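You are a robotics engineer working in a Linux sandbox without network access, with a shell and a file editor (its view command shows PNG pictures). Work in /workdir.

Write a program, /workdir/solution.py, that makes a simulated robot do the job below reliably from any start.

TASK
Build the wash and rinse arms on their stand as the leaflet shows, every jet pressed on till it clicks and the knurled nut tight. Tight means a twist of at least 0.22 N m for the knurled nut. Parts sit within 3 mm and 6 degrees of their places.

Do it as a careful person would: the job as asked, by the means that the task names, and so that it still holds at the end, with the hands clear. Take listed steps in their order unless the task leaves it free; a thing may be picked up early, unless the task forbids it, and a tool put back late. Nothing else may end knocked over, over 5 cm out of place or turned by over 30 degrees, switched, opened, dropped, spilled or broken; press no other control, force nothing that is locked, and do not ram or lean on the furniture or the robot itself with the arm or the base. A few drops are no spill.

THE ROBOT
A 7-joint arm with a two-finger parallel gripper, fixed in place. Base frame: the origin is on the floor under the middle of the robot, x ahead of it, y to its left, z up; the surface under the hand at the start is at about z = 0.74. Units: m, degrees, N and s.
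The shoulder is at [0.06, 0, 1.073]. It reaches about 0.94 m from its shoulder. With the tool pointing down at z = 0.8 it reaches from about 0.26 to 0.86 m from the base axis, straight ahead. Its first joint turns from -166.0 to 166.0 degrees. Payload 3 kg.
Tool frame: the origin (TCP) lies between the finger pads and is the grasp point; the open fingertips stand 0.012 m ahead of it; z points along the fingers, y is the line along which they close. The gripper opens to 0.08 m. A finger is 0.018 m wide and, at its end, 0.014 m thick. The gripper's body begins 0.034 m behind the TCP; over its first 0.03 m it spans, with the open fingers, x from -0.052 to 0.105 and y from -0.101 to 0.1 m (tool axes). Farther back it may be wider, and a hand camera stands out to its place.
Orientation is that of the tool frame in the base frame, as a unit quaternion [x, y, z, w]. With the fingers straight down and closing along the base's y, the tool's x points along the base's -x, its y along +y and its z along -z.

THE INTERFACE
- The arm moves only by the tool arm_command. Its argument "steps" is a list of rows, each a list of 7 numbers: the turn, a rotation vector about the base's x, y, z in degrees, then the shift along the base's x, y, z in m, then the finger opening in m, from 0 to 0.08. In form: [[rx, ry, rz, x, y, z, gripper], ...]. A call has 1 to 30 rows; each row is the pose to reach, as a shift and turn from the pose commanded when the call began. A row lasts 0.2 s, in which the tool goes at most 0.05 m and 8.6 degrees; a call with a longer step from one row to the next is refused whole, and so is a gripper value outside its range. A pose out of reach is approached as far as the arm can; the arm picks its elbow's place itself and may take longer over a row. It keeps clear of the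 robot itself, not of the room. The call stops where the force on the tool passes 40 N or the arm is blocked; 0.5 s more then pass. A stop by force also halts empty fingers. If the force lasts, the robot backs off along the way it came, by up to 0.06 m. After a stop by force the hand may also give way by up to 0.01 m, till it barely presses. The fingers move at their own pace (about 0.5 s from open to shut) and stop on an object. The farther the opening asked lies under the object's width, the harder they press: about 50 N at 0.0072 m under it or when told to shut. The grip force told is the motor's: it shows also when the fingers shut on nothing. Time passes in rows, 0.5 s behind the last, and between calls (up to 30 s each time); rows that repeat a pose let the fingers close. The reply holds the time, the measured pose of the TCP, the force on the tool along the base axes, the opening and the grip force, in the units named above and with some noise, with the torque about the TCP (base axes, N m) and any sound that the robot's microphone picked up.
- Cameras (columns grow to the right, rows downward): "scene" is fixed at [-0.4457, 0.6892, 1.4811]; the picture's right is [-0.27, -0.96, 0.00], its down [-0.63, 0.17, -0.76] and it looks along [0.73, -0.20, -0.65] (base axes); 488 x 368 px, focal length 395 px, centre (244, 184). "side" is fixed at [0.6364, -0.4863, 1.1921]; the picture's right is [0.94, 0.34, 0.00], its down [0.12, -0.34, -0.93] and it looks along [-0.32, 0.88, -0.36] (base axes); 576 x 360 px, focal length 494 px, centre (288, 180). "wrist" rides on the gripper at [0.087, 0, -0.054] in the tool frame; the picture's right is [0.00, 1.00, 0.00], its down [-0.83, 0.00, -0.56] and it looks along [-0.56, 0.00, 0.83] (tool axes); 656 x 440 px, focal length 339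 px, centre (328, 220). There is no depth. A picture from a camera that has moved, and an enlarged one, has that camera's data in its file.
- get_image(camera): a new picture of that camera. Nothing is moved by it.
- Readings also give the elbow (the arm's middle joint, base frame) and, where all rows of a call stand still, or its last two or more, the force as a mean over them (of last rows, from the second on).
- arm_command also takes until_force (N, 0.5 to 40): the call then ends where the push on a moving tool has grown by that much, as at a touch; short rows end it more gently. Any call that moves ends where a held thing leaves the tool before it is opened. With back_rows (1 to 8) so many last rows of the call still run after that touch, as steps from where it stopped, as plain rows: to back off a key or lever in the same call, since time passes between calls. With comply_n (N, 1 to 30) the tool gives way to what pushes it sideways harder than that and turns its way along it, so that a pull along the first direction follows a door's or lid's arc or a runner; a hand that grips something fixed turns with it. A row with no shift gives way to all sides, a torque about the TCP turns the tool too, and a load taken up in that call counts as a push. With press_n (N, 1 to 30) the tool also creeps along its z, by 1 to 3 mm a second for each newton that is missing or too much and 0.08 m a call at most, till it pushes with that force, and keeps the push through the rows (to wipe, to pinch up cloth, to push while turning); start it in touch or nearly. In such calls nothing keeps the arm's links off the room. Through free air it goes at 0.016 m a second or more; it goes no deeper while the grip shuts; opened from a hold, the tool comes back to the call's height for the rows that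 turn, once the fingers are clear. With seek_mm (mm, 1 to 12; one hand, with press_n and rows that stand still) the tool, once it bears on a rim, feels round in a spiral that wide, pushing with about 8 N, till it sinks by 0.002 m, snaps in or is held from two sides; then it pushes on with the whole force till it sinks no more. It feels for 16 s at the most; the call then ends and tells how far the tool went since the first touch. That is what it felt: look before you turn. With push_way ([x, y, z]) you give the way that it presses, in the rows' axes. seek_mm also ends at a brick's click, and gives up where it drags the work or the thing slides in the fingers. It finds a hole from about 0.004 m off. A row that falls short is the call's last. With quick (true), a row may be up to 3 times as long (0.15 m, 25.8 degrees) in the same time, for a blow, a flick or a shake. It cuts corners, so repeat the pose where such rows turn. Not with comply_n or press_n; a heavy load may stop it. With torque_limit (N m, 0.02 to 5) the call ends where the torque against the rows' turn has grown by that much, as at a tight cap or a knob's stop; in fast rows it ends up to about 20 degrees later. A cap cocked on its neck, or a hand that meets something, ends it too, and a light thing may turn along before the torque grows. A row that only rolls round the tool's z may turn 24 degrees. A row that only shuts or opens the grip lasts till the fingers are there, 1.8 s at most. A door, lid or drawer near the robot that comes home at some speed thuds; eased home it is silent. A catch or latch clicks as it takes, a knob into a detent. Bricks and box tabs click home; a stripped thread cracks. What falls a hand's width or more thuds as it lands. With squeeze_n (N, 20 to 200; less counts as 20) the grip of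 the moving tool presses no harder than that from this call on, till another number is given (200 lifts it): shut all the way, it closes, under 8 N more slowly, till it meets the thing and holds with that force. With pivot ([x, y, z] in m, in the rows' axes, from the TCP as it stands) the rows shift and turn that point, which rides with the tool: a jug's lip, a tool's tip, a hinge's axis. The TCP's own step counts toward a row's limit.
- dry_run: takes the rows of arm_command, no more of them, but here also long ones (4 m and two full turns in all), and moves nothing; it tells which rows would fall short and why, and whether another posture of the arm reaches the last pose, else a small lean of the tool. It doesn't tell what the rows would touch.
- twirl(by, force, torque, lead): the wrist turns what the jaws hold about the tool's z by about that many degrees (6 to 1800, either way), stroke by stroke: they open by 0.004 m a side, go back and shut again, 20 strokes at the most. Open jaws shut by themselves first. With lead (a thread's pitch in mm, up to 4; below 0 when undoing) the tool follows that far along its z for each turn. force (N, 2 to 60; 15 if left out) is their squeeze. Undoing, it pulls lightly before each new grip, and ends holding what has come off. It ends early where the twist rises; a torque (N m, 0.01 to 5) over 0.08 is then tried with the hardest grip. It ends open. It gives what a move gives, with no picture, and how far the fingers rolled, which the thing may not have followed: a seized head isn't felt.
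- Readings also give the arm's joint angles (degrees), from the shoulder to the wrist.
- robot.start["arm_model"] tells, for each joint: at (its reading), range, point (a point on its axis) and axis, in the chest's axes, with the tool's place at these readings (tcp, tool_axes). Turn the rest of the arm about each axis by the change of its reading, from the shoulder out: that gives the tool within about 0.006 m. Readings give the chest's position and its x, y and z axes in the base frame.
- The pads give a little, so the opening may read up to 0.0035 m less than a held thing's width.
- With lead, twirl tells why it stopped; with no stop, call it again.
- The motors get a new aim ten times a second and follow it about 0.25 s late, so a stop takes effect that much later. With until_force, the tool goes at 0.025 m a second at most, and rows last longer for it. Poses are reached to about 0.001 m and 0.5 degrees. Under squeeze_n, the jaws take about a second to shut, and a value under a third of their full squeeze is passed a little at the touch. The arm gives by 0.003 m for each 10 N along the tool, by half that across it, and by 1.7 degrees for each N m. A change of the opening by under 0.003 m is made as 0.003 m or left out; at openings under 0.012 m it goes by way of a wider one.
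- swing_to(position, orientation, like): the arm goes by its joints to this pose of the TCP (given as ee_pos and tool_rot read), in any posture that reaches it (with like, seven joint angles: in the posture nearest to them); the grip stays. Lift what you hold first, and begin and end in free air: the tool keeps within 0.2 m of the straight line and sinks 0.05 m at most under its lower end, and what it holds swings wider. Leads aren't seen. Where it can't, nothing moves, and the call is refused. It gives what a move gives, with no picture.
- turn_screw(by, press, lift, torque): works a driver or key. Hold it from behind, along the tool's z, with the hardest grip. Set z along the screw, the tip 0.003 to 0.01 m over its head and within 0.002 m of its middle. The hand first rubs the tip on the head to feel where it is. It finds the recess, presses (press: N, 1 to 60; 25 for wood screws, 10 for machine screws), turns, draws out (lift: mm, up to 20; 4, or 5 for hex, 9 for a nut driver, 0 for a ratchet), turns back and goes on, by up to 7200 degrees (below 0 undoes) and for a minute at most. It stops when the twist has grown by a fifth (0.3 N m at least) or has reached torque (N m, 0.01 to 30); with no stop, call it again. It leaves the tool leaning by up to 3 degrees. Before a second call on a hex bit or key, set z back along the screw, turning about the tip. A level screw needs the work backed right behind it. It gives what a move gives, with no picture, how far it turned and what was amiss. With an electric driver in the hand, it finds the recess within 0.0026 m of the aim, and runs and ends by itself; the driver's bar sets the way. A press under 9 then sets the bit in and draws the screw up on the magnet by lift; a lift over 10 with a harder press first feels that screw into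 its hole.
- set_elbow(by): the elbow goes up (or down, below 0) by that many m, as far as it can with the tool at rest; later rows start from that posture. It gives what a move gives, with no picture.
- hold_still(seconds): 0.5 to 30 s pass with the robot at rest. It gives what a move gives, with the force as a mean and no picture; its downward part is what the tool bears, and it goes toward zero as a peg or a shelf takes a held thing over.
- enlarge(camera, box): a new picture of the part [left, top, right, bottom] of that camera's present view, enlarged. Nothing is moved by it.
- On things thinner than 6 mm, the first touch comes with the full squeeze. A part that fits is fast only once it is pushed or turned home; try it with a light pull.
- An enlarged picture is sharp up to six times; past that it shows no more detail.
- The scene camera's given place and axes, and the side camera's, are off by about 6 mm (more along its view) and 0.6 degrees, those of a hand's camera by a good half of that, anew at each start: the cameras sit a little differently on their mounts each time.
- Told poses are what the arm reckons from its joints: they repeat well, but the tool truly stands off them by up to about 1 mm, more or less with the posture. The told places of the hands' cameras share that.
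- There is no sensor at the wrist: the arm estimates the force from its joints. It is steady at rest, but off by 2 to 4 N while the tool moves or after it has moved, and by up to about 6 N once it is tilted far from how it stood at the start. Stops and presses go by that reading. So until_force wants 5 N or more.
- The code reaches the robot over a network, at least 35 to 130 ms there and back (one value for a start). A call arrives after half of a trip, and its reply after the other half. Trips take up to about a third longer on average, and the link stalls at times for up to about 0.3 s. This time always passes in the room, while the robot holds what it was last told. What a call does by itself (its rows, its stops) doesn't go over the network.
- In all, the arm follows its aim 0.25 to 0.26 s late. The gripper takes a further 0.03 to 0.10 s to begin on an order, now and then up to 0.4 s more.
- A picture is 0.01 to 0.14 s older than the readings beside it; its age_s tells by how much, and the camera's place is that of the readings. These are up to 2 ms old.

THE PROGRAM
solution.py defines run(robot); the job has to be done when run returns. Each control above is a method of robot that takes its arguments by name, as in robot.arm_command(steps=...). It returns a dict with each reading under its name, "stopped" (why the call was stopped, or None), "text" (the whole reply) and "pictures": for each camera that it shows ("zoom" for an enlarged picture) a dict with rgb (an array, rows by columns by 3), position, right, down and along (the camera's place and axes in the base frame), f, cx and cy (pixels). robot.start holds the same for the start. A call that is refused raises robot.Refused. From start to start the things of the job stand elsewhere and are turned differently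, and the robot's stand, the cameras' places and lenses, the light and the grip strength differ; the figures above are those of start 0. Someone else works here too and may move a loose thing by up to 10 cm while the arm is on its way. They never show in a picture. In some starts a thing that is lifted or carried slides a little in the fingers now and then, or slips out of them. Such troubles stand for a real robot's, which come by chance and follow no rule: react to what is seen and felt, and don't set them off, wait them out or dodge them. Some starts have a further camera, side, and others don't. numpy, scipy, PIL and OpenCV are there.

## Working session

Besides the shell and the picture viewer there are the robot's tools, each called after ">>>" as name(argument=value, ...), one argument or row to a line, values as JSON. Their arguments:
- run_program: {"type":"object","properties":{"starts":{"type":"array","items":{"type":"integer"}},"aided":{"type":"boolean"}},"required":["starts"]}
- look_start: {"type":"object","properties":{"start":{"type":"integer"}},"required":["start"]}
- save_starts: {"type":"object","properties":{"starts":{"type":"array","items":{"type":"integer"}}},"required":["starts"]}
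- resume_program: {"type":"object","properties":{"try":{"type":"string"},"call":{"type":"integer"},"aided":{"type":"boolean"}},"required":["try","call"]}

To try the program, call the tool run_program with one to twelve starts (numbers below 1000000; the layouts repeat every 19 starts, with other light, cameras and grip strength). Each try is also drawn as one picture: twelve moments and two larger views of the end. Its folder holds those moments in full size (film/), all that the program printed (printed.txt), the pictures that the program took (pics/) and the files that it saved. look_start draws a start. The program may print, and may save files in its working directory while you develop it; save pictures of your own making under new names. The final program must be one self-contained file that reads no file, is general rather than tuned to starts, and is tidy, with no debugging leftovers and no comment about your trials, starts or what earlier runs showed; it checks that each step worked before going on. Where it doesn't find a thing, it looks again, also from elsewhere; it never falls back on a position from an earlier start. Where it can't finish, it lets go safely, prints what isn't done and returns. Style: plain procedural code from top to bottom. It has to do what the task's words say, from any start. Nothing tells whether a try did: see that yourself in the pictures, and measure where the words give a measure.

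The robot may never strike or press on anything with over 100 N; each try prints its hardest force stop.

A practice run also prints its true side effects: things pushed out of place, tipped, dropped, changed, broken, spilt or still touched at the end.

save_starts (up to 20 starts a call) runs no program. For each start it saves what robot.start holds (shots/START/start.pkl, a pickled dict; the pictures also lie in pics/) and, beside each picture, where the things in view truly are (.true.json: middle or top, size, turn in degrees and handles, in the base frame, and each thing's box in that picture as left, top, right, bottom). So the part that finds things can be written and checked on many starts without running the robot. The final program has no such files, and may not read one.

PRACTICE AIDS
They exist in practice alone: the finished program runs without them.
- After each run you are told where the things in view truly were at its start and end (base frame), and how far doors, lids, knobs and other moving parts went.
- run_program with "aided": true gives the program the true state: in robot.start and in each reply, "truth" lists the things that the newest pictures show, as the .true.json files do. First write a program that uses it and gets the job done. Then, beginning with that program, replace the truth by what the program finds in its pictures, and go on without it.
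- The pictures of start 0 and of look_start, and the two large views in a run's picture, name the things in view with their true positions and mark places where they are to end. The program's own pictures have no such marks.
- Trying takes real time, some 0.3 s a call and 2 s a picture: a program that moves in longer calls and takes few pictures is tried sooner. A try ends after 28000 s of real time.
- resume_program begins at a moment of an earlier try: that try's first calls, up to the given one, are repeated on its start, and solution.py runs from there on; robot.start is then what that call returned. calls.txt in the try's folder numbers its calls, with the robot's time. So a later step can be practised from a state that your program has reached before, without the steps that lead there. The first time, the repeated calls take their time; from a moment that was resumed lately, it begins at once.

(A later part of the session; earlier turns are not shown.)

>>> run_program(
  starts=[7,1,2,3,5,6,8,12,14,17,18,29],
)

```text
start 7: the program ran to its end; ended at 1504 s after 935 calls; force stops 0; side effects: none; picture: runs/027_start7/film.png
truly, at the start (base frame, m): spray arm stand middle [0.516, -0.375, 0.792], turned -135.0 degrees; thrust washer middle [0.764, -0.297, 0.758], turned -135.0 degrees; long wash arm middle [0.762, -0.122, 0.76], turned -45.0 degrees; spacer bush middle [0.557, -0.561, 0.751], turned -63.0 degrees; short rinse arm middle [0.158, -0.587, 0.757], turned -69.0 degrees; thrust washer middle [0.438, -0.622, 0.758], turned -135.0 degrees; black wash jet middle [0.779, -0.07, 0.749], turned -18.0 degrees; black wash jet middle [0.603, -0.108, 0.757], turned 159.0 degrees; black wash jet middle [0.629, -0.262, 0.749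], turned 87.0 degrees; black wash jet middle [0.637, -0.091, 0.757], turned -35.0 degrees; black wash jet middle [0.585, -0.19, 0.749], turned -155.0 degrees; black wash jet middle [0.543, -0.171, 0.749], turned -170.0 degrees; red drive jet middle [0.865, -0.355, 0.749], turned -139.0 degrees; red drive jet middle [0.828, -0.281, 0.757], turned 48.0 degrees; blue rinse jet middle [0.277, -0.374, 0.748], turned 44.0 degrees; blue rinse jet middle [0.28, -0.514, 0.756], turned -166.0 degrees
truly, at the end (base frame, m): spray arm stand middle [0.516, -0.375, 0.792], turned -135.0 degrees; thrust washer middle [0.516, -0.375, 0.828], turned 152.0 degrees; long wash arm middle [0.517, -0.374, 0.787], turned 45.0 degrees; spacer bush middle [0.516, -0.375, 0.802], turned -106.0 degrees; short rinse arm middle [0.516, -0.374, 0.823], turned -45.0 degrees; thrust washer middle [0.517, -0.375, 0.772], turned -166.0 degrees; black wash jet middle [0.596, -0.294, 0.801], turned 166.0 degrees; black wash jet middle [0.55, -0.341, 0.801], turned -26.0 degrees; black wash jet middle [0.437, -0.455, 0.801], turned 111.0 degrees; black wash jet middle [0.573, -0.317, 0.801], turned 148.0 degrees; black wash jet middle [0.484, -0.408, 0.801], turned -152.0 degrees; black wash jet middle [0.46, -0.431, 0.801], turned -56.0 degrees; red drive jet middle [0.621, -0.269, 0.801], turned -8.0 degrees; red drive jet middle [0.412, -0.479, 0.801], turned 98.0 degrees; blue rinse jet middle [0.554, -0.413, 0.835], turned -148.0 degrees; blue rinse jet middle [0.589, -0.449, 0.835], turned -148.0 degrees
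All parts are on, and the nut is tight.

start 1: the program ran to its end; ended at 1454 s after 947 calls; force stops 0; side effects: none; picture: runs/027_start1/film.png
truly, at the start (base frame, m): spray arm stand middle [0.478, 0.327, 0.792], turned -36.0 degrees; thrust washer middle [0.403, 0.587, 0.758], turned -45.0 degrees; long wash arm middle [0.228, 0.585, 0.76], turned 45.0 degrees; spacer bush middle [0.684, 0.241, 0.759], turned 129.0 degrees; short rinse arm middle [0.726, 0.087, 0.758], turned 45.0 degrees; thrust washer middle [0.728, 0.262, 0.758], turned -45.0 degrees; black wash jet middle [0.141, 0.592, 0.749], turned -159.0 degrees; black wash jet middle [0.274, 0.492, 0.757], turned 104.0 degrees; black wash jet middle [0.267, 0.349, 0.749], turned 122.0 degrees; black wash jet middle [0.162, 0.412, 0.757], turned -145.0 degrees; black wash jet middle [0.219, 0.484, 0.757], turned -31.0 degrees; black wash jet middle [0.353, 0.466, 0.749], turned -133.0 degrees; red drive jet middle [0.231, 0.685, 0.749], turned -73.0 degrees; red drive jet middle [0.377, 0.648, 0.757], turned 156.0 degrees; blue rinse jet middle [0.819, 0.11, 0.748], turned -43.0 degrees; blue rinse jet middle [0.771, 0.06, 0.748], turned -134.0 degrees
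truly, at the end (base frame, m): spray arm stand middle [0.478, 0.327, 0.792], turned -36.0 degrees; thrust washer middle [0.478, 0.327, 0.772], turned -129.0 degrees; long wash arm middle [0.479, 0.326, 0.787], turned -37.0 degrees; spacer bush middle [0.478, 0.326, 0.802], turned 102.0 degrees; short rinse arm middle [0.478, 0.326, 0.823], turned 54.0 degrees; thrust washer middle [0.478, 0.326, 0.828], turned -127.0 degrees; black wash jet middle [0.388, 0.394, 0.801], turned -42.0 degrees; black wash jet middle [0.569, 0.259, 0.801], turned 121.0 degrees; black wash jet middle [0.543, 0.279, 0.801], turned 90.0 degrees; black wash jet middle [0.414, 0.374, 0.801], turned 52.0 degrees; black wash jet middle [0.441, 0.354, 0.801], turned 166.0 degrees; black wash jet middle [0.516, 0.298, 0.801], turned -115.0 degrees; red drive jet middle [0.597, 0.238, 0.801], turned -105.0 degrees; red drive jet middle [0.36, 0.415, 0.801], turned -12.0 degrees; blue rinse jet middle [0.416, 0.241, 0.835], turned 71.0 degrees; blue rinse jet middle [0.445, 0.282, 0.835], turned 10.0 degrees
Step 9: the red jet has been moved
Step 17: the washer can't be looked at
All parts are on, and the nut is tight.

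start 2: the program ran to its end; ended at 1320 s after 876 calls; force stops 0; side effects: none; picture: runs/027_start2/film.png
truly, at the start (base frame, m): spray arm stand middle [0.348, 0.416, 0.792], turned -41.0 degrees; thrust washer middle [0.262, 0.658, 0.758], turned -45.0 degrees; long wash arm middle [0.087, 0.656, 0.76], turned 45.0 degrees; spacer bush middle [0.562, 0.25, 0.759], turned 146.0 degrees; short rinse arm middle [0.58, 0.162, 0.758], turned 47.0 degrees; thrust washer middle [0.576, 0.337, 0.758], turned -43.0 degrees; black wash jet middle [0.125, 0.541, 0.757], turned 55.0 degrees; black wash jet middle [0.083, 0.584, 0.757], turned -29.0 degrees; black wash jet middle [0.189, 0.511, 0.749], turned 41.0 degrees; black wash jet middle [-0.01, 0.659, 0.749], turned 171.0 degrees; black wash jet middle [0.007, 0.48, 0.749], turned 69.0 degrees; black wash jet middle [0.154, 0.625, 0.757], turned -162.0 degrees; red drive jet middle [0.3, 0.755, 0.749], turned -161.0 degrees; red drive jet middle [0.217, 0.711, 0.757], turned 65.0 degrees; blue rinse jet middle [0.579, 0.055, 0.748], turned 60.0 degrees; blue rinse jet middle [0.385, 0.177, 0.756], turned 42.0 degrees
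truly, at the end (base frame, m): spray arm stand middle [0.348, 0.416, 0.792], turned -41.0 degrees; thrust washer middle [0.348, 0.416, 0.828], turned -124.0 degrees; long wash arm middle [0.347, 0.416, 0.787], turned 139.0 degrees; spacer bush middle [0.348, 0.416, 0.802], turned 116.0 degrees; short rinse arm middle [0.347, 0.415, 0.823], turned 49.0 degrees; thrust washer middle [0.347, 0.416, 0.772], turned -71.0 degrees; black wash jet middle [0.408, 0.364, 0.801], turned 52.0 degrees; black wash jet middle [0.312, 0.447, 0.801], turned 131.0 degrees; black wash jet middle [0.383, 0.385, 0.801], turned -48.0 degrees; black wash jet middle [0.262, 0.491, 0.801], turned -18.0 degrees; black wash jet middle [0.287, 0.469, 0.801], turned 163.0 degrees; black wash jet middle [0.432, 0.342, 0.801], turned -169.0 degrees; red drive jet middle [0.236, 0.514, 0.801], turned 47.0 degrees; red drive jet middle [0.459, 0.319, 0.801], turned 64.0 degrees; blue rinse jet middle [0.278, 0.336, 0.835], turned 68.0 degrees; blue rinse jet middle [0.383, 0.457, 0.835], turned 123.0 degrees
All parts are on, and the nut is tight.

start 3: the program ran to its end; ended at 1295 s after 864 calls; force stops 0; side effects: none; picture: runs/027_start3/film.png
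truly, at the start (base frame, m): spray arm stand middle [0.413, 0.404, 0.792], turned -45.0 degrees; thrust washer middle [0.332, 0.658, 0.758], turned -45.0 degrees; long wash arm middle [0.158, 0.655, 0.76], turned 45.0 degrees; spacer bush middle [0.705, 0.293, 0.759], turned -28.0 degrees; short rinse arm middle [0.655, 0.158, 0.758], turned 45.0 degrees; thrust washer middle [0.658, 0.332, 0.758], turned -45.0 degrees; black wash jet middle [0.165, 0.534, 0.757], turned -52.0 degrees; black wash jet middle [0.245, 0.606, 0.757], turned 143.0 degrees; black wash jet middle [0.294, 0.576, 0.757], turned 33.0 degrees; black wash jet middle [0.189, 0.431, 0.749], turned 47.0 degrees; black wash jet middle [0.19, 0.497, 0.757], turned 23.0 degrees; black wash jet middle [0.192, 0.558, 0.757], turned 118.0 degrees; red drive jet middle [0.299, 0.725, 0.757], turned 126.0 degrees; red drive jet middle [0.351, 0.756, 0.749], turned -7.0 degrees; blue rinse jet middle [0.704, 0.13, 0.748], turned -120.0 degrees; blue rinse jet middle [0.484, 0.104, 0.756], turned -18.0 degrees
truly, at the end (base frame, m): spray arm stand middle [0.413, 0.404, 0.792], turned -45.0 degrees; thrust washer middle [0.413, 0.405, 0.772], turned -134.0 degrees; long wash arm middle [0.412, 0.405, 0.787], turned -45.0 degrees; spacer bush middle [0.413, 0.404, 0.802], turned -60.0 degrees; short rinse arm middle [0.412, 0.404, 0.823], turned 44.0 degrees; thrust washer middle [0.413, 0.405, 0.828], turned -143.0 degrees; black wash jet middle [0.332, 0.484, 0.801], turned 137.0 degrees; black wash jet middle [0.379, 0.438, 0.801], turned -30.0 degrees; black wash jet middle [0.446, 0.372, 0.801], turned 39.0 degrees; black wash jet middle [0.469, 0.349, 0.801], turned -5.0 degrees; black wash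 jet middle [0.493, 0.325, 0.801], turned 21.0 degrees; black wash jet middle [0.355, 0.461, 0.801], turned -97.0 degrees; red drive jet middle [0.518, 0.301, 0.801], turned 126.0 degrees; red drive jet middle [0.307, 0.509, 0.801], turned -99.0 degrees; blue rinse jet middle [0.337, 0.33, 0.835], turned -150.0 degrees; blue rinse jet middle [0.373, 0.365, 0.835], turned -69.0 degrees
Step 17: the washer can't be looked at
All parts are on, and the nut is tight.

start 5: the program ran to its end; ended at 1605 s after 1083 calls; force stops 0; side effects: none; picture: runs/027_start5/film.png
truly, at the start (base frame, m): spray arm stand middle [0.389, 0.434, 0.792], turned -46.0 degrees; thrust washer middle [0.297, 0.693, 0.758], turned -45.0 degrees; long wash arm middle [0.078, 0.685, 0.76], turned -153.0 degrees; spacer bush middle [0.694, 0.359, 0.759], turned -27.0 degrees; short rinse arm middle [0.672, 0.211, 0.758], turned 29.0 degrees; thrust washer middle [0.622, 0.368, 0.758], turned -45.0 degrees; black wash jet middle [0.18, 0.578, 0.757], turned 34.0 degrees; black wash jet middle [0.301, 0.599, 0.749], turned 152.0 degrees; black wash jet middle [0.125, 0.571, 0.757], turned 101.0 degrees; black wash jet middle [0.156, 0.445, 0.749], turned -75.0 degrees; black wash jet middle [0.113, 0.513, 0.757], turned 67.0 degrees; black wash jet middle [0.227, 0.571, 0.757], turned 140.0 degrees; red drive jet middle [0.326, 0.806, 0.749], turned -61.0 degrees; red drive jet middle [0.26, 0.73, 0.757], turned 103.0 degrees; blue rinse jet middle [0.477, 0.265, 0.756], turned -177.0 degrees; blue rinse jet middle [0.538, 0.132, 0.756], turned 131.0 degrees
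truly, at the end (base frame, m): spray arm stand middle [0.389, 0.434, 0.792], turned -46.0 degrees; thrust washer middle [0.389, 0.434, 0.828], turned -128.0 degrees; long wash arm middle [0.389, 0.434, 0.787], turned 134.0 degrees; spacer bush middle [0.39, 0.434, 0.802], turned -54.0 degrees; short rinse arm middle [0.389, 0.433, 0.823], turned 44.0 degrees; thrust washer middle [0.389, 0.434, 0.772], turned -84.0 degrees; black wash jet middle [0.356, 0.468, 0.801], turned -159.0 degrees; black wash jet middle [0.421, 0.4, 0.801], turned 111.0 degrees; black wash jet middle [0.333, 0.491, 0.801], turned -158.0 degrees; black wash jet middle [0.467, 0.353, 0.801], turned -36.0 degrees; black wash jet middle [0.31, 0.515, 0.801], turned -106.0 degrees; black wash jet middle [0.444, 0.377, 0.801], turned 157.0 degrees; red drive jet middle [0.285, 0.54, 0.801], turned -155.0 degrees; red drive jet middle [0.492, 0.328, 0.801], turned 114.0 degrees; blue rinse jet middle [0.428, 0.472, 0.835], turned 126.0 degrees; blue rinse jet middle [0.349, 0.395, 0.835], turned 171.0 degrees
Step 2: the part left the fingers
Step 7: the black jet has been moved
Step 13: the part left the fingers
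All parts are on, and the nut is tight.

start 6: the program ran to its end; ended at 1516 s after 922 calls; force stops 0; side effects: none; picture: runs/027_start6/film.png
truly, at the start (base frame, m): spray arm stand middle [0.605, 0.152, 0.792], turned -92.0 degrees; thrust washer middle [0.75, 0.38, 0.758], turned -90.0 degrees; long wash arm middle [0.625, 0.502, 0.76], turned 0.0 degrees; spacer bush middle [0.685, -0.06, 0.759], turned -66.0 degrees; short rinse arm middle [0.609, -0.195, 0.758], turned -4.0 degrees; thrust washer middle [0.742, -0.082, 0.758], turned -94.0 degrees; black wash jet middle [0.714, 0.317, 0.749], turned -179.0 degrees; black wash jet middle [0.605, 0.345, 0.757], turned -151.0 degrees; black wash jet middle [0.428, 0.354, 0.749], turned 113.0 degrees; black wash jet middle [0.619, 0.552, 0.749], turned 135.0 degrees; black wash jet middle [0.53, 0.376, 0.757], turned 73.0 degrees; black wash jet middle [0.506, 0.33, 0.749], turned 106.0 degrees; red drive jet middle [0.682, 0.608, 0.749], turned -6.0 degrees; red drive jet middle [0.84, 0.376, 0.749], turned -5.0 degrees; blue rinse jet middle [0.581, -0.019, 0.749], turned 119.0 degrees; blue rinse jet middle [0.575, -0.123, 0.756], turned -76.0 degrees
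truly, at the end (base frame, m): spray arm stand middle [0.604, 0.151, 0.792], turned -92.0 degrees; thrust washer middle [0.604, 0.151, 0.828], turned -156.0 degrees; long wash arm middle [0.605, 0.151, 0.787], turned -92.0 degrees; spacer bush middle [0.605, 0.152, 0.802], turned -86.0 degrees; short rinse arm middle [0.604, 0.151, 0.823], turned -2.0 degrees; thrust washer middle [0.605, 0.151, 0.772], turned -127.0 degrees; black wash jet middle [0.602, 0.071, 0.801], turned 53.0 degrees; black wash jet middle [0.603, 0.104, 0.801], turned -154.0 degrees; black wash jet middle [0.607, 0.231, 0.801], turned 162.0 degrees; black wash jet middle [0.608, 0.264, 0.801], turned -37.0 degrees; black wash jet middle [0.606, 0.198, 0.801], turned -103.0 degrees; black wash jet middle [0.602, 0.038, 0.801], turned 100.0 degrees; red drive jet middle [0.609, 0.299, 0.801], turned 177.0 degrees; red drive jet middle [0.601, 0.003, 0.801], turned 81.0 degrees; blue rinse jet middle [0.659, 0.149, 0.835], turned 42.0 degrees; blue rinse jet middle [0.549, 0.153, 0.835], turned 151.0 degrees
All parts are on, and the nut is tight.

start 8: the program ran to its end; ended at 1490 s after 941 calls; force stops 0; side effects: none; picture: runs/027_start8/film.png
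truly, at the start (base frame, m): spray arm stand middle [0.651, 0.143, 0.792], turned -86.0 degrees; thrust washer middle [0.75, 0.38, 0.758], turned -90.0 degrees; long wash arm middle [0.625, 0.502, 0.76], turned 0.0 degrees; spacer bush middle [0.67, -0.106, 0.759], turned 45.0 degrees; short rinse arm middle [0.62, -0.196, 0.758], turned 3.0 degrees; thrust washer middle [0.739, -0.069, 0.758], turned -87.0 degrees; black wash jet middle [0.462, 0.44, 0.757], turned 22.0 degrees; black wash jet middle [0.646, 0.427, 0.757], turned 38.0 degrees; black wash jet middle [0.687, 0.315, 0.749], turned -114.0 degrees; black wash jet middle [0.466, 0.345, 0.757], turned 43.0 degrees; black wash jet middle [0.526, 0.554, 0.749], turned 76.0 degrees; black wash jet middle [0.533, 0.353, 0.757], turned 160.0 degrees; red drive jet middle [0.75, 0.555, 0.749], turned -98.0 degrees; red drive jet middle [0.723, 0.425, 0.757], turned -52.0 degrees; blue rinse jet middle [0.449, -0.008, 0.748], turned -89.0 degrees; blue rinse jet middle [0.447, -0.077, 0.756], turned 144.0 degrees
truly, at the end (base frame, m): spray arm stand middle [0.651, 0.143, 0.792], turned -86.0 degrees; thrust washer middle [0.652, 0.142, 0.828], turned -167.0 degrees; long wash arm middle [0.651, 0.143, 0.787], turned -86.0 degrees; spacer bush middle [0.651, 0.143, 0.802], turned 17.0 degrees; short rinse arm middle [0.651, 0.143, 0.823], turned 3.0 degrees; thrust washer middle [0.652, 0.142, 0.772], turned -126.0 degrees; black wash jet middle [0.645, 0.223, 0.801], turned -149.0 degrees; black wash jet middle [0.648, 0.19, 0.801], turned -142.0 degrees; black wash jet middle [0.655, 0.096, 0.801], turned -39.0 degrees; black wash jet middle [0.659, 0.03, 0.801], turned 30.0 degrees; black wash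 jet middle [0.643, 0.255, 0.801], turned -100.0 degrees; black wash jet middle [0.657, 0.063, 0.801], turned 154.0 degrees; red drive jet middle [0.64, 0.29, 0.801], turned 40.0 degrees; red drive jet middle [0.662, -0.005, 0.801], turned -50.0 degrees; blue rinse jet middle [0.705, 0.146, 0.835], turned -19.0 degrees; blue rinse jet middle [0.755, 0.149, 0.835], turned -163.0 degrees
All parts are on, and the nut is tight.

start 12: the program ran to its end; ended at 1451 s after 920 calls; force stops 0; side effects: none; picture: runs/027_start12/film.png
truly, at the start (base frame, m): spray arm stand middle [0.244, 0.512, 0.792], turned -2.0 degrees; thrust washer middle [0.037, 0.643, 0.758], turned -2.0 degrees; long wash arm middle [-0.089, 0.523, 0.76], turned 88.0 degrees; spacer bush middle [0.513, 0.717, 0.752], turned -173.0 degrees; short rinse arm middle [0.607, 0.518, 0.758], turned 88.0 degrees; thrust washer middle [0.491, 0.648, 0.758], turned -2.0 degrees; black wash jet middle [-0.152, 0.457, 0.749], turned 91.0 degrees; black wash jet middle [-0.05, 0.338, 0.749], turned 180.0 degrees; black wash jet middle [0.025, 0.509, 0.757], turned -9.0 degrees; black wash jet middle [-0.154, 0.511, 0.749], turned -72.0 degrees; black wash jet middle [-0.033, 0.413, 0.757], turned 18.0 degrees; black wash jet middle [0.02, 0.421, 0.757], turned -2.0 degrees; red drive jet middle [0.015, 0.81, 0.749], turned 102.0 degrees; red drive jet middle [-0.007, 0.633, 0.757], turned 114.0 degrees; blue rinse jet middle [0.576, 0.371, 0.756], turned -125.0 degrees; blue rinse jet middle [0.551, 0.502, 0.756], turned -32.0 degrees
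truly, at the end (base frame, m): spray arm stand middle [0.244, 0.511, 0.792], turned -2.0 degrees; thrust washer middle [0.244, 0.512, 0.772], turned -86.0 degrees; long wash arm middle [0.243, 0.512, 0.787], turned -2.0 degrees; spacer bush middle [0.245, 0.512, 0.802], turned -176.0 degrees; short rinse arm middle [0.244, 0.511, 0.823], turned 88.0 degrees; thrust washer middle [0.244, 0.512, 0.828], turned -47.0 degrees; black wash jet middle [0.13, 0.516, 0.801], turned -78.0 degrees; black wash jet middle [0.196, 0.513, 0.801], turned -20.0 degrees; black wash jet middle [0.29, 0.51, 0.801], turned 19.0 degrees; black wash jet middle [0.163, 0.514, 0.801], turned 117.0 degrees; black wash jet middle [0.356, 0.508, 0.801], turned 41.0 degrees; black wash jet middle [0.323, 0.509, 0.801], turned 27.0 degrees; red drive jet middle [0.095, 0.517, 0.801], turned 40.0 degrees; red drive jet middle [0.391, 0.506, 0.801], turned 139.0 degrees; blue rinse jet middle [0.242, 0.456, 0.835], turned 171.0 degrees; blue rinse jet middle [0.246, 0.566, 0.835], turned 71.0 degrees
Step 12: the short arm has been moved
All parts are on, and the nut is tight.

start 14: the program ran to its end; ended at 1458 s after 935 calls; force stops 0; side effects: none; picture: runs/027_start14/film.png
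truly, at the start (base frame, m): spray arm stand middle [0.424, 0.426, 0.792], turned -45.0 degrees; thrust washer middle [0.332, 0.658, 0.758], turned -45.0 degrees; long wash arm middle [0.098, 0.665, 0.758], turned 45.0 degrees; spacer bush middle [0.73, 0.376, 0.751], turned 164.0 degrees; short rinse arm middle [0.747, 0.22, 0.758], turned -116.0 degrees; thrust washer middle [0.656, 0.337, 0.758], turned -47.0 degrees; black wash jet middle [0.063, 0.465, 0.749], turned 10.0 degrees; black wash jet middle [0.125, 0.602, 0.757], turned 9.0 degrees; black wash jet middle [0.134, 0.552, 0.757], turned -72.0 degrees; black wash jet middle [0.326, 0.598, 0.757], turned 0.0 degrees; black wash jet middle [0.215, 0.464, 0.749], turned 43.0 degrees; black wash jet middle [0.175, 0.541, 0.757], turned 46.0 degrees; red drive jet middle [0.266, 0.698, 0.757], turned 104.0 degrees; red drive jet middle [0.276, 0.601, 0.757], turned -45.0 degrees; blue rinse jet middle [0.556, 0.177, 0.756], turned -110.0 degrees; blue rinse jet middle [0.553, 0.05, 0.756], turned -9.0 degrees
truly, at the end (base frame, m): spray arm stand middle [0.424, 0.426, 0.792], turned -45.0 degrees; thrust washer middle [0.424, 0.426, 0.828], turned -109.0 degrees; long wash arm middle [0.424, 0.427, 0.787], turned -44.0 degrees; spacer bush middle [0.425, 0.426, 0.802], turned 148.0 degrees; short rinse arm middle [0.424, 0.426, 0.823], turned -135.0 degrees; thrust washer middle [0.424, 0.426, 0.772], turned -76.0 degrees; black wash jet middle [0.343, 0.506, 0.801], turned 78.0 degrees; black wash jet middle [0.366, 0.483, 0.801], turned 179.0 degrees; black wash jet middle [0.39, 0.459, 0.801], turned 109.0 degrees; black wash jet middle [0.457, 0.394, 0.801], turned 11.0 degrees; black wash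 jet middle [0.481, 0.371, 0.801], turned 35.0 degrees; black wash jet middle [0.505, 0.348, 0.801], turned 48.0 degrees; red drive jet middle [0.318, 0.53, 0.801], turned -116.0 degrees; red drive jet middle [0.53, 0.323, 0.801], turned -39.0 degrees; blue rinse jet middle [0.463, 0.465, 0.835], turned 3.0 degrees; blue rinse jet middle [0.35, 0.351, 0.835], turned -61.0 degrees
Step 8: the fingers met something beside the black jet
Step 10: the red jet has been moved
All parts are on, and the nut is tight.

start 17: the program ran to its end; ended at 1390 s after 928 calls; force stops 0; side effects: none; picture: runs/027_start17/film.png
truly, at the start (base frame, m): spray arm stand middle [0.416, 0.402, 0.792], turned -48.0 degrees; thrust washer middle [0.332, 0.658, 0.758], turned -45.0 degrees; long wash arm middle [0.158, 0.656, 0.76], turned 45.0 degrees; spacer bush middle [0.727, 0.279, 0.759], turned 45.0 degrees; short rinse arm middle [0.623, 0.116, 0.758], turned 49.0 degrees; thrust washer middle [0.647, 0.336, 0.758], turned -44.0 degrees; black wash jet middle [0.208, 0.592, 0.757], turned 33.0 degrees; black wash jet middle [0.218, 0.449, 0.749], turned -88.0 degrees; black wash jet middle [0.035, 0.603, 0.749], turned -60.0 degrees; black wash jet middle [0.219, 0.536, 0.757], turned 65.0 degrees; black wash jet middle [0.175, 0.445, 0.757], turned -22.0 degrees; black wash jet middle [0.25, 0.493, 0.749], turned 47.0 degrees; red drive jet middle [0.369, 0.74, 0.749], turned 126.0 degrees; red drive jet middle [0.257, 0.685, 0.757], turned 74.0 degrees; blue rinse jet middle [0.618, 0.198, 0.756], turned -123.0 degrees; blue rinse jet middle [0.505, 0.198, 0.756], turned 51.0 degrees
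truly, at the end (base frame, m): spray arm stand middle [0.384, 0.346, 0.792], turned -48.0 degrees; thrust washer middle [0.332, 0.658, 0.758], turned -45.0 degrees; long wash arm middle [0.384, 0.347, 0.787], turned -48.0 degrees; spacer bush middle [0.727, 0.279, 0.759], turned 45.0 degrees; short rinse arm middle [0.623, 0.116, 0.758], turned 49.0 degrees; black wash jet middle [0.352, 0.382, 0.801], turned 149.0 degrees; black wash jet middle [0.218, 0.449, 0.749], turned -88.0 degrees; black wash jet middle [0.33, 0.406, 0.801], turned 114.0 degrees; black wash jet middle [0.459, 0.263, 0.801], turned 12.0 degrees; black wash jet middle [0.437, 0.287, 0.801], turned -59.0 degrees; black wash jet middle [0.415, 0.312, 0.801], turned -102.0 degrees; red drive jet middle [0.369, 0.74, 0.749], turned 126.0 degrees; red drive jet middle [0.257, 0.685, 0.757], turned 74.0 degrees; blue rinse jet middle [0.619, 0.196, 0.756], turned -64.0 degrees; blue rinse jet middle [0.507, 0.199, 0.756], turned 23.0 degrees; blue rinse jet middle [0.456, 0.127, 0.756], turned 99.0 degrees
Step 3: the black jet has been moved
Step 4: the black jet has been moved
Step 5: the black jet has been moved
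Step 6: the black jet has been moved
Step 7: the black jet has been moved
Step 8: the black jet has been moved
Step 8: the black jet has been moved
Step 8: the black jet has been moved
Step 8: the black jet has been moved
Step 8: the black jet has been moved
Step 8: the black jet has been moved
Step 8: the black jet has been moved
Step 8: the black jet has been moved
Step 8: the black jet has been moved
Step 8: the black jet has been moved
Not done: black jet, red jet, red jet, bush, short arm, blue jet, blue jet, blue jet, blue jet, washer, nut

start 18: the program ran to its end; ended at 2036 s after 1302 calls; force stops 0; side effects: none; picture: runs/027_start18/film.png
truly, at the start (base frame, m): spray arm stand middle [0.499, 0.347, 0.792], turned -53.0 degrees; thrust washer middle [0.403, 0.587, 0.758], turned -45.0 degrees; long wash arm middle [0.228, 0.585, 0.76], turned 45.0 degrees; spacer bush middle [0.812, 0.265, 0.751], turned -158.0 degrees; short rinse arm middle [0.767, 0.052, 0.758], turned -117.0 degrees; thrust washer middle [0.733, 0.247, 0.758], turned -48.0 degrees; black wash jet middle [0.131, 0.559, 0.749], turned -66.0 degrees; black wash jet middle [0.164, 0.614, 0.749], turned -13.0 degrees; black wash jet middle [0.358, 0.488, 0.757], turned -36.0 degrees; black wash jet middle [0.28, 0.458, 0.757], turned -42.0 degrees; black wash jet middle [0.426, 0.509, 0.749], turned 168.0 degrees; black wash jet middle [0.163, 0.439, 0.757], turned -20.0 degrees; red drive jet middle [0.216, 0.704, 0.749], turned 8.0 degrees; red drive jet middle [0.361, 0.65, 0.757], turned -173.0 degrees; blue rinse jet middle [0.609, 0.085, 0.756], turned -9.0 degrees; blue rinse jet middle [0.571, -0.014, 0.756], turned -45.0 degrees
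truly, at the end (base frame, m): spray arm stand middle [0.499, 0.347, 0.792], turned -53.0 degrees; thrust washer middle [0.499, 0.347, 0.828], turned -118.0 degrees; long wash arm middle [0.499, 0.348, 0.787], turned 127.0 degrees; spacer bush middle [0.499, 0.347, 0.802], turned 157.0 degrees; short rinse arm middle [0.499, 0.347, 0.823], turned -142.0 degrees; black wash jet middle [0.471, 0.385, 0.801], turned 100.0 degrees; black wash jet middle [0.451, 0.411, 0.801], turned 168.0 degrees; black wash jet middle [0.527, 0.31, 0.801], turned -76.0 degrees; black wash jet middle [0.547, 0.284, 0.801], turned -77.0 degrees; black wash jet middle [0.431, 0.438, 0.801], turned -25.0 degrees; black wash jet middle [0.567, 0.258, 0.801], turned -70.0 degrees; red drive jet middle [0.41, 0.466, 0.801], turned 176.0 degrees; red drive jet middle [0.588, 0.23, 0.801], turned -172.0 degrees; blue rinse jet middle [0.455, 0.313, 0.835], turned -134.0 degrees; blue rinse jet middle [0.415, 0.282, 0.835], turned 15.0 degrees; blue rinse jet middle [0.582, 0.411, 0.835], turned -159.0 degrees
Step 3: the black jet has been moved
Step 4: the black jet has been moved
Step 5: the black jet has been moved
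Step 6: the black jet has been moved
Step 7: the black jet has been moved
Step 8: the black jet has been moved
Step 8: the black jet has been moved
Step 8: the black jet has been moved
Step 8: the black jet has been moved
Step 8: the black jet has been moved
Step 8: the black jet has been moved
Step 8: the black jet has been moved
All parts are on, and the nut is tight.

start 29: the program ran to its end; ended at 1383 s after 883 calls; force stops 0; side effects: none; picture: runs/027_start29/film.png
truly, at the start (base frame, m): spray arm stand middle [0.464, 0.48, 0.792], turned -48.0 degrees; thrust washer middle [0.402, 0.72, 0.758], turned -46.0 degrees; long wash arm middle [0.228, 0.721, 0.76], turned 44.0 degrees; spacer bush middle [0.665, 0.381, 0.759], turned -44.0 degrees; short rinse arm middle [0.719, 0.237, 0.758], turned 48.0 degrees; thrust washer middle [0.714, 0.412, 0.758], turned -42.0 degrees; black wash jet middle [0.153, 0.717, 0.749], turned -137.0 degrees; black wash jet middle [0.198, 0.552, 0.757], turned 125.0 degrees; black wash jet middle [0.246, 0.59, 0.757], turned 179.0 degrees; black wash jet middle [0.306, 0.595, 0.757], turned -150.0 degrees; black wash jet middle [0.321, 0.662, 0.757], turned -123.0 degrees; black wash jet middle [0.192, 0.76, 0.749], turned -128.0 degrees; red drive jet middle [0.236, 0.808, 0.749], turned -180.0 degrees; red drive jet middle [0.372, 0.785, 0.757], turned 128.0 degrees; blue rinse jet middle [0.603, 0.127, 0.756], turned 101.0 degrees; blue rinse jet middle [0.562, 0.156, 0.756], turned -23.0 degrees
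truly, at the end (base frame, m): spray arm stand middle [0.464, 0.48, 0.792], turned -48.0 degrees; thrust washer middle [0.464, 0.481, 0.772], turned -117.0 degrees; long wash arm middle [0.464, 0.481, 0.787], turned 132.0 degrees; spacer bush middle [0.464, 0.481, 0.802], turned -70.0 degrees; short rinse arm middle [0.463, 0.48, 0.823], turned 42.0 degrees; thrust washer middle [0.464, 0.48, 0.828], turned -92.0 degrees; black wash jet middle [0.388, 0.564, 0.801], turned 39.0 degrees; black wash jet middle [0.41, 0.54, 0.801], turned -54.0 degrees; black wash jet middle [0.54, 0.397, 0.801], turned 174.0 degrees; black wash jet middle [0.495, 0.446, 0.801], turned -149.0 degrees; black wash jet middle [0.518, 0.421, 0.801], turned -111.0 degrees; black wash jet middle [0.432, 0.515, 0.801], turned 43.0 degrees; red drive jet middle [0.364, 0.59, 0.801], turned 36.0 degrees; red drive jet middle [0.563, 0.371, 0.801], turned 175.0 degrees; blue rinse jet middle [0.422, 0.443, 0.835], turned 5.0 degrees; blue rinse jet middle [0.542, 0.55, 0.835], turned 52.0 degrees
Step 6: the black jet has been moved
All parts are on, and the nut is tight.
```

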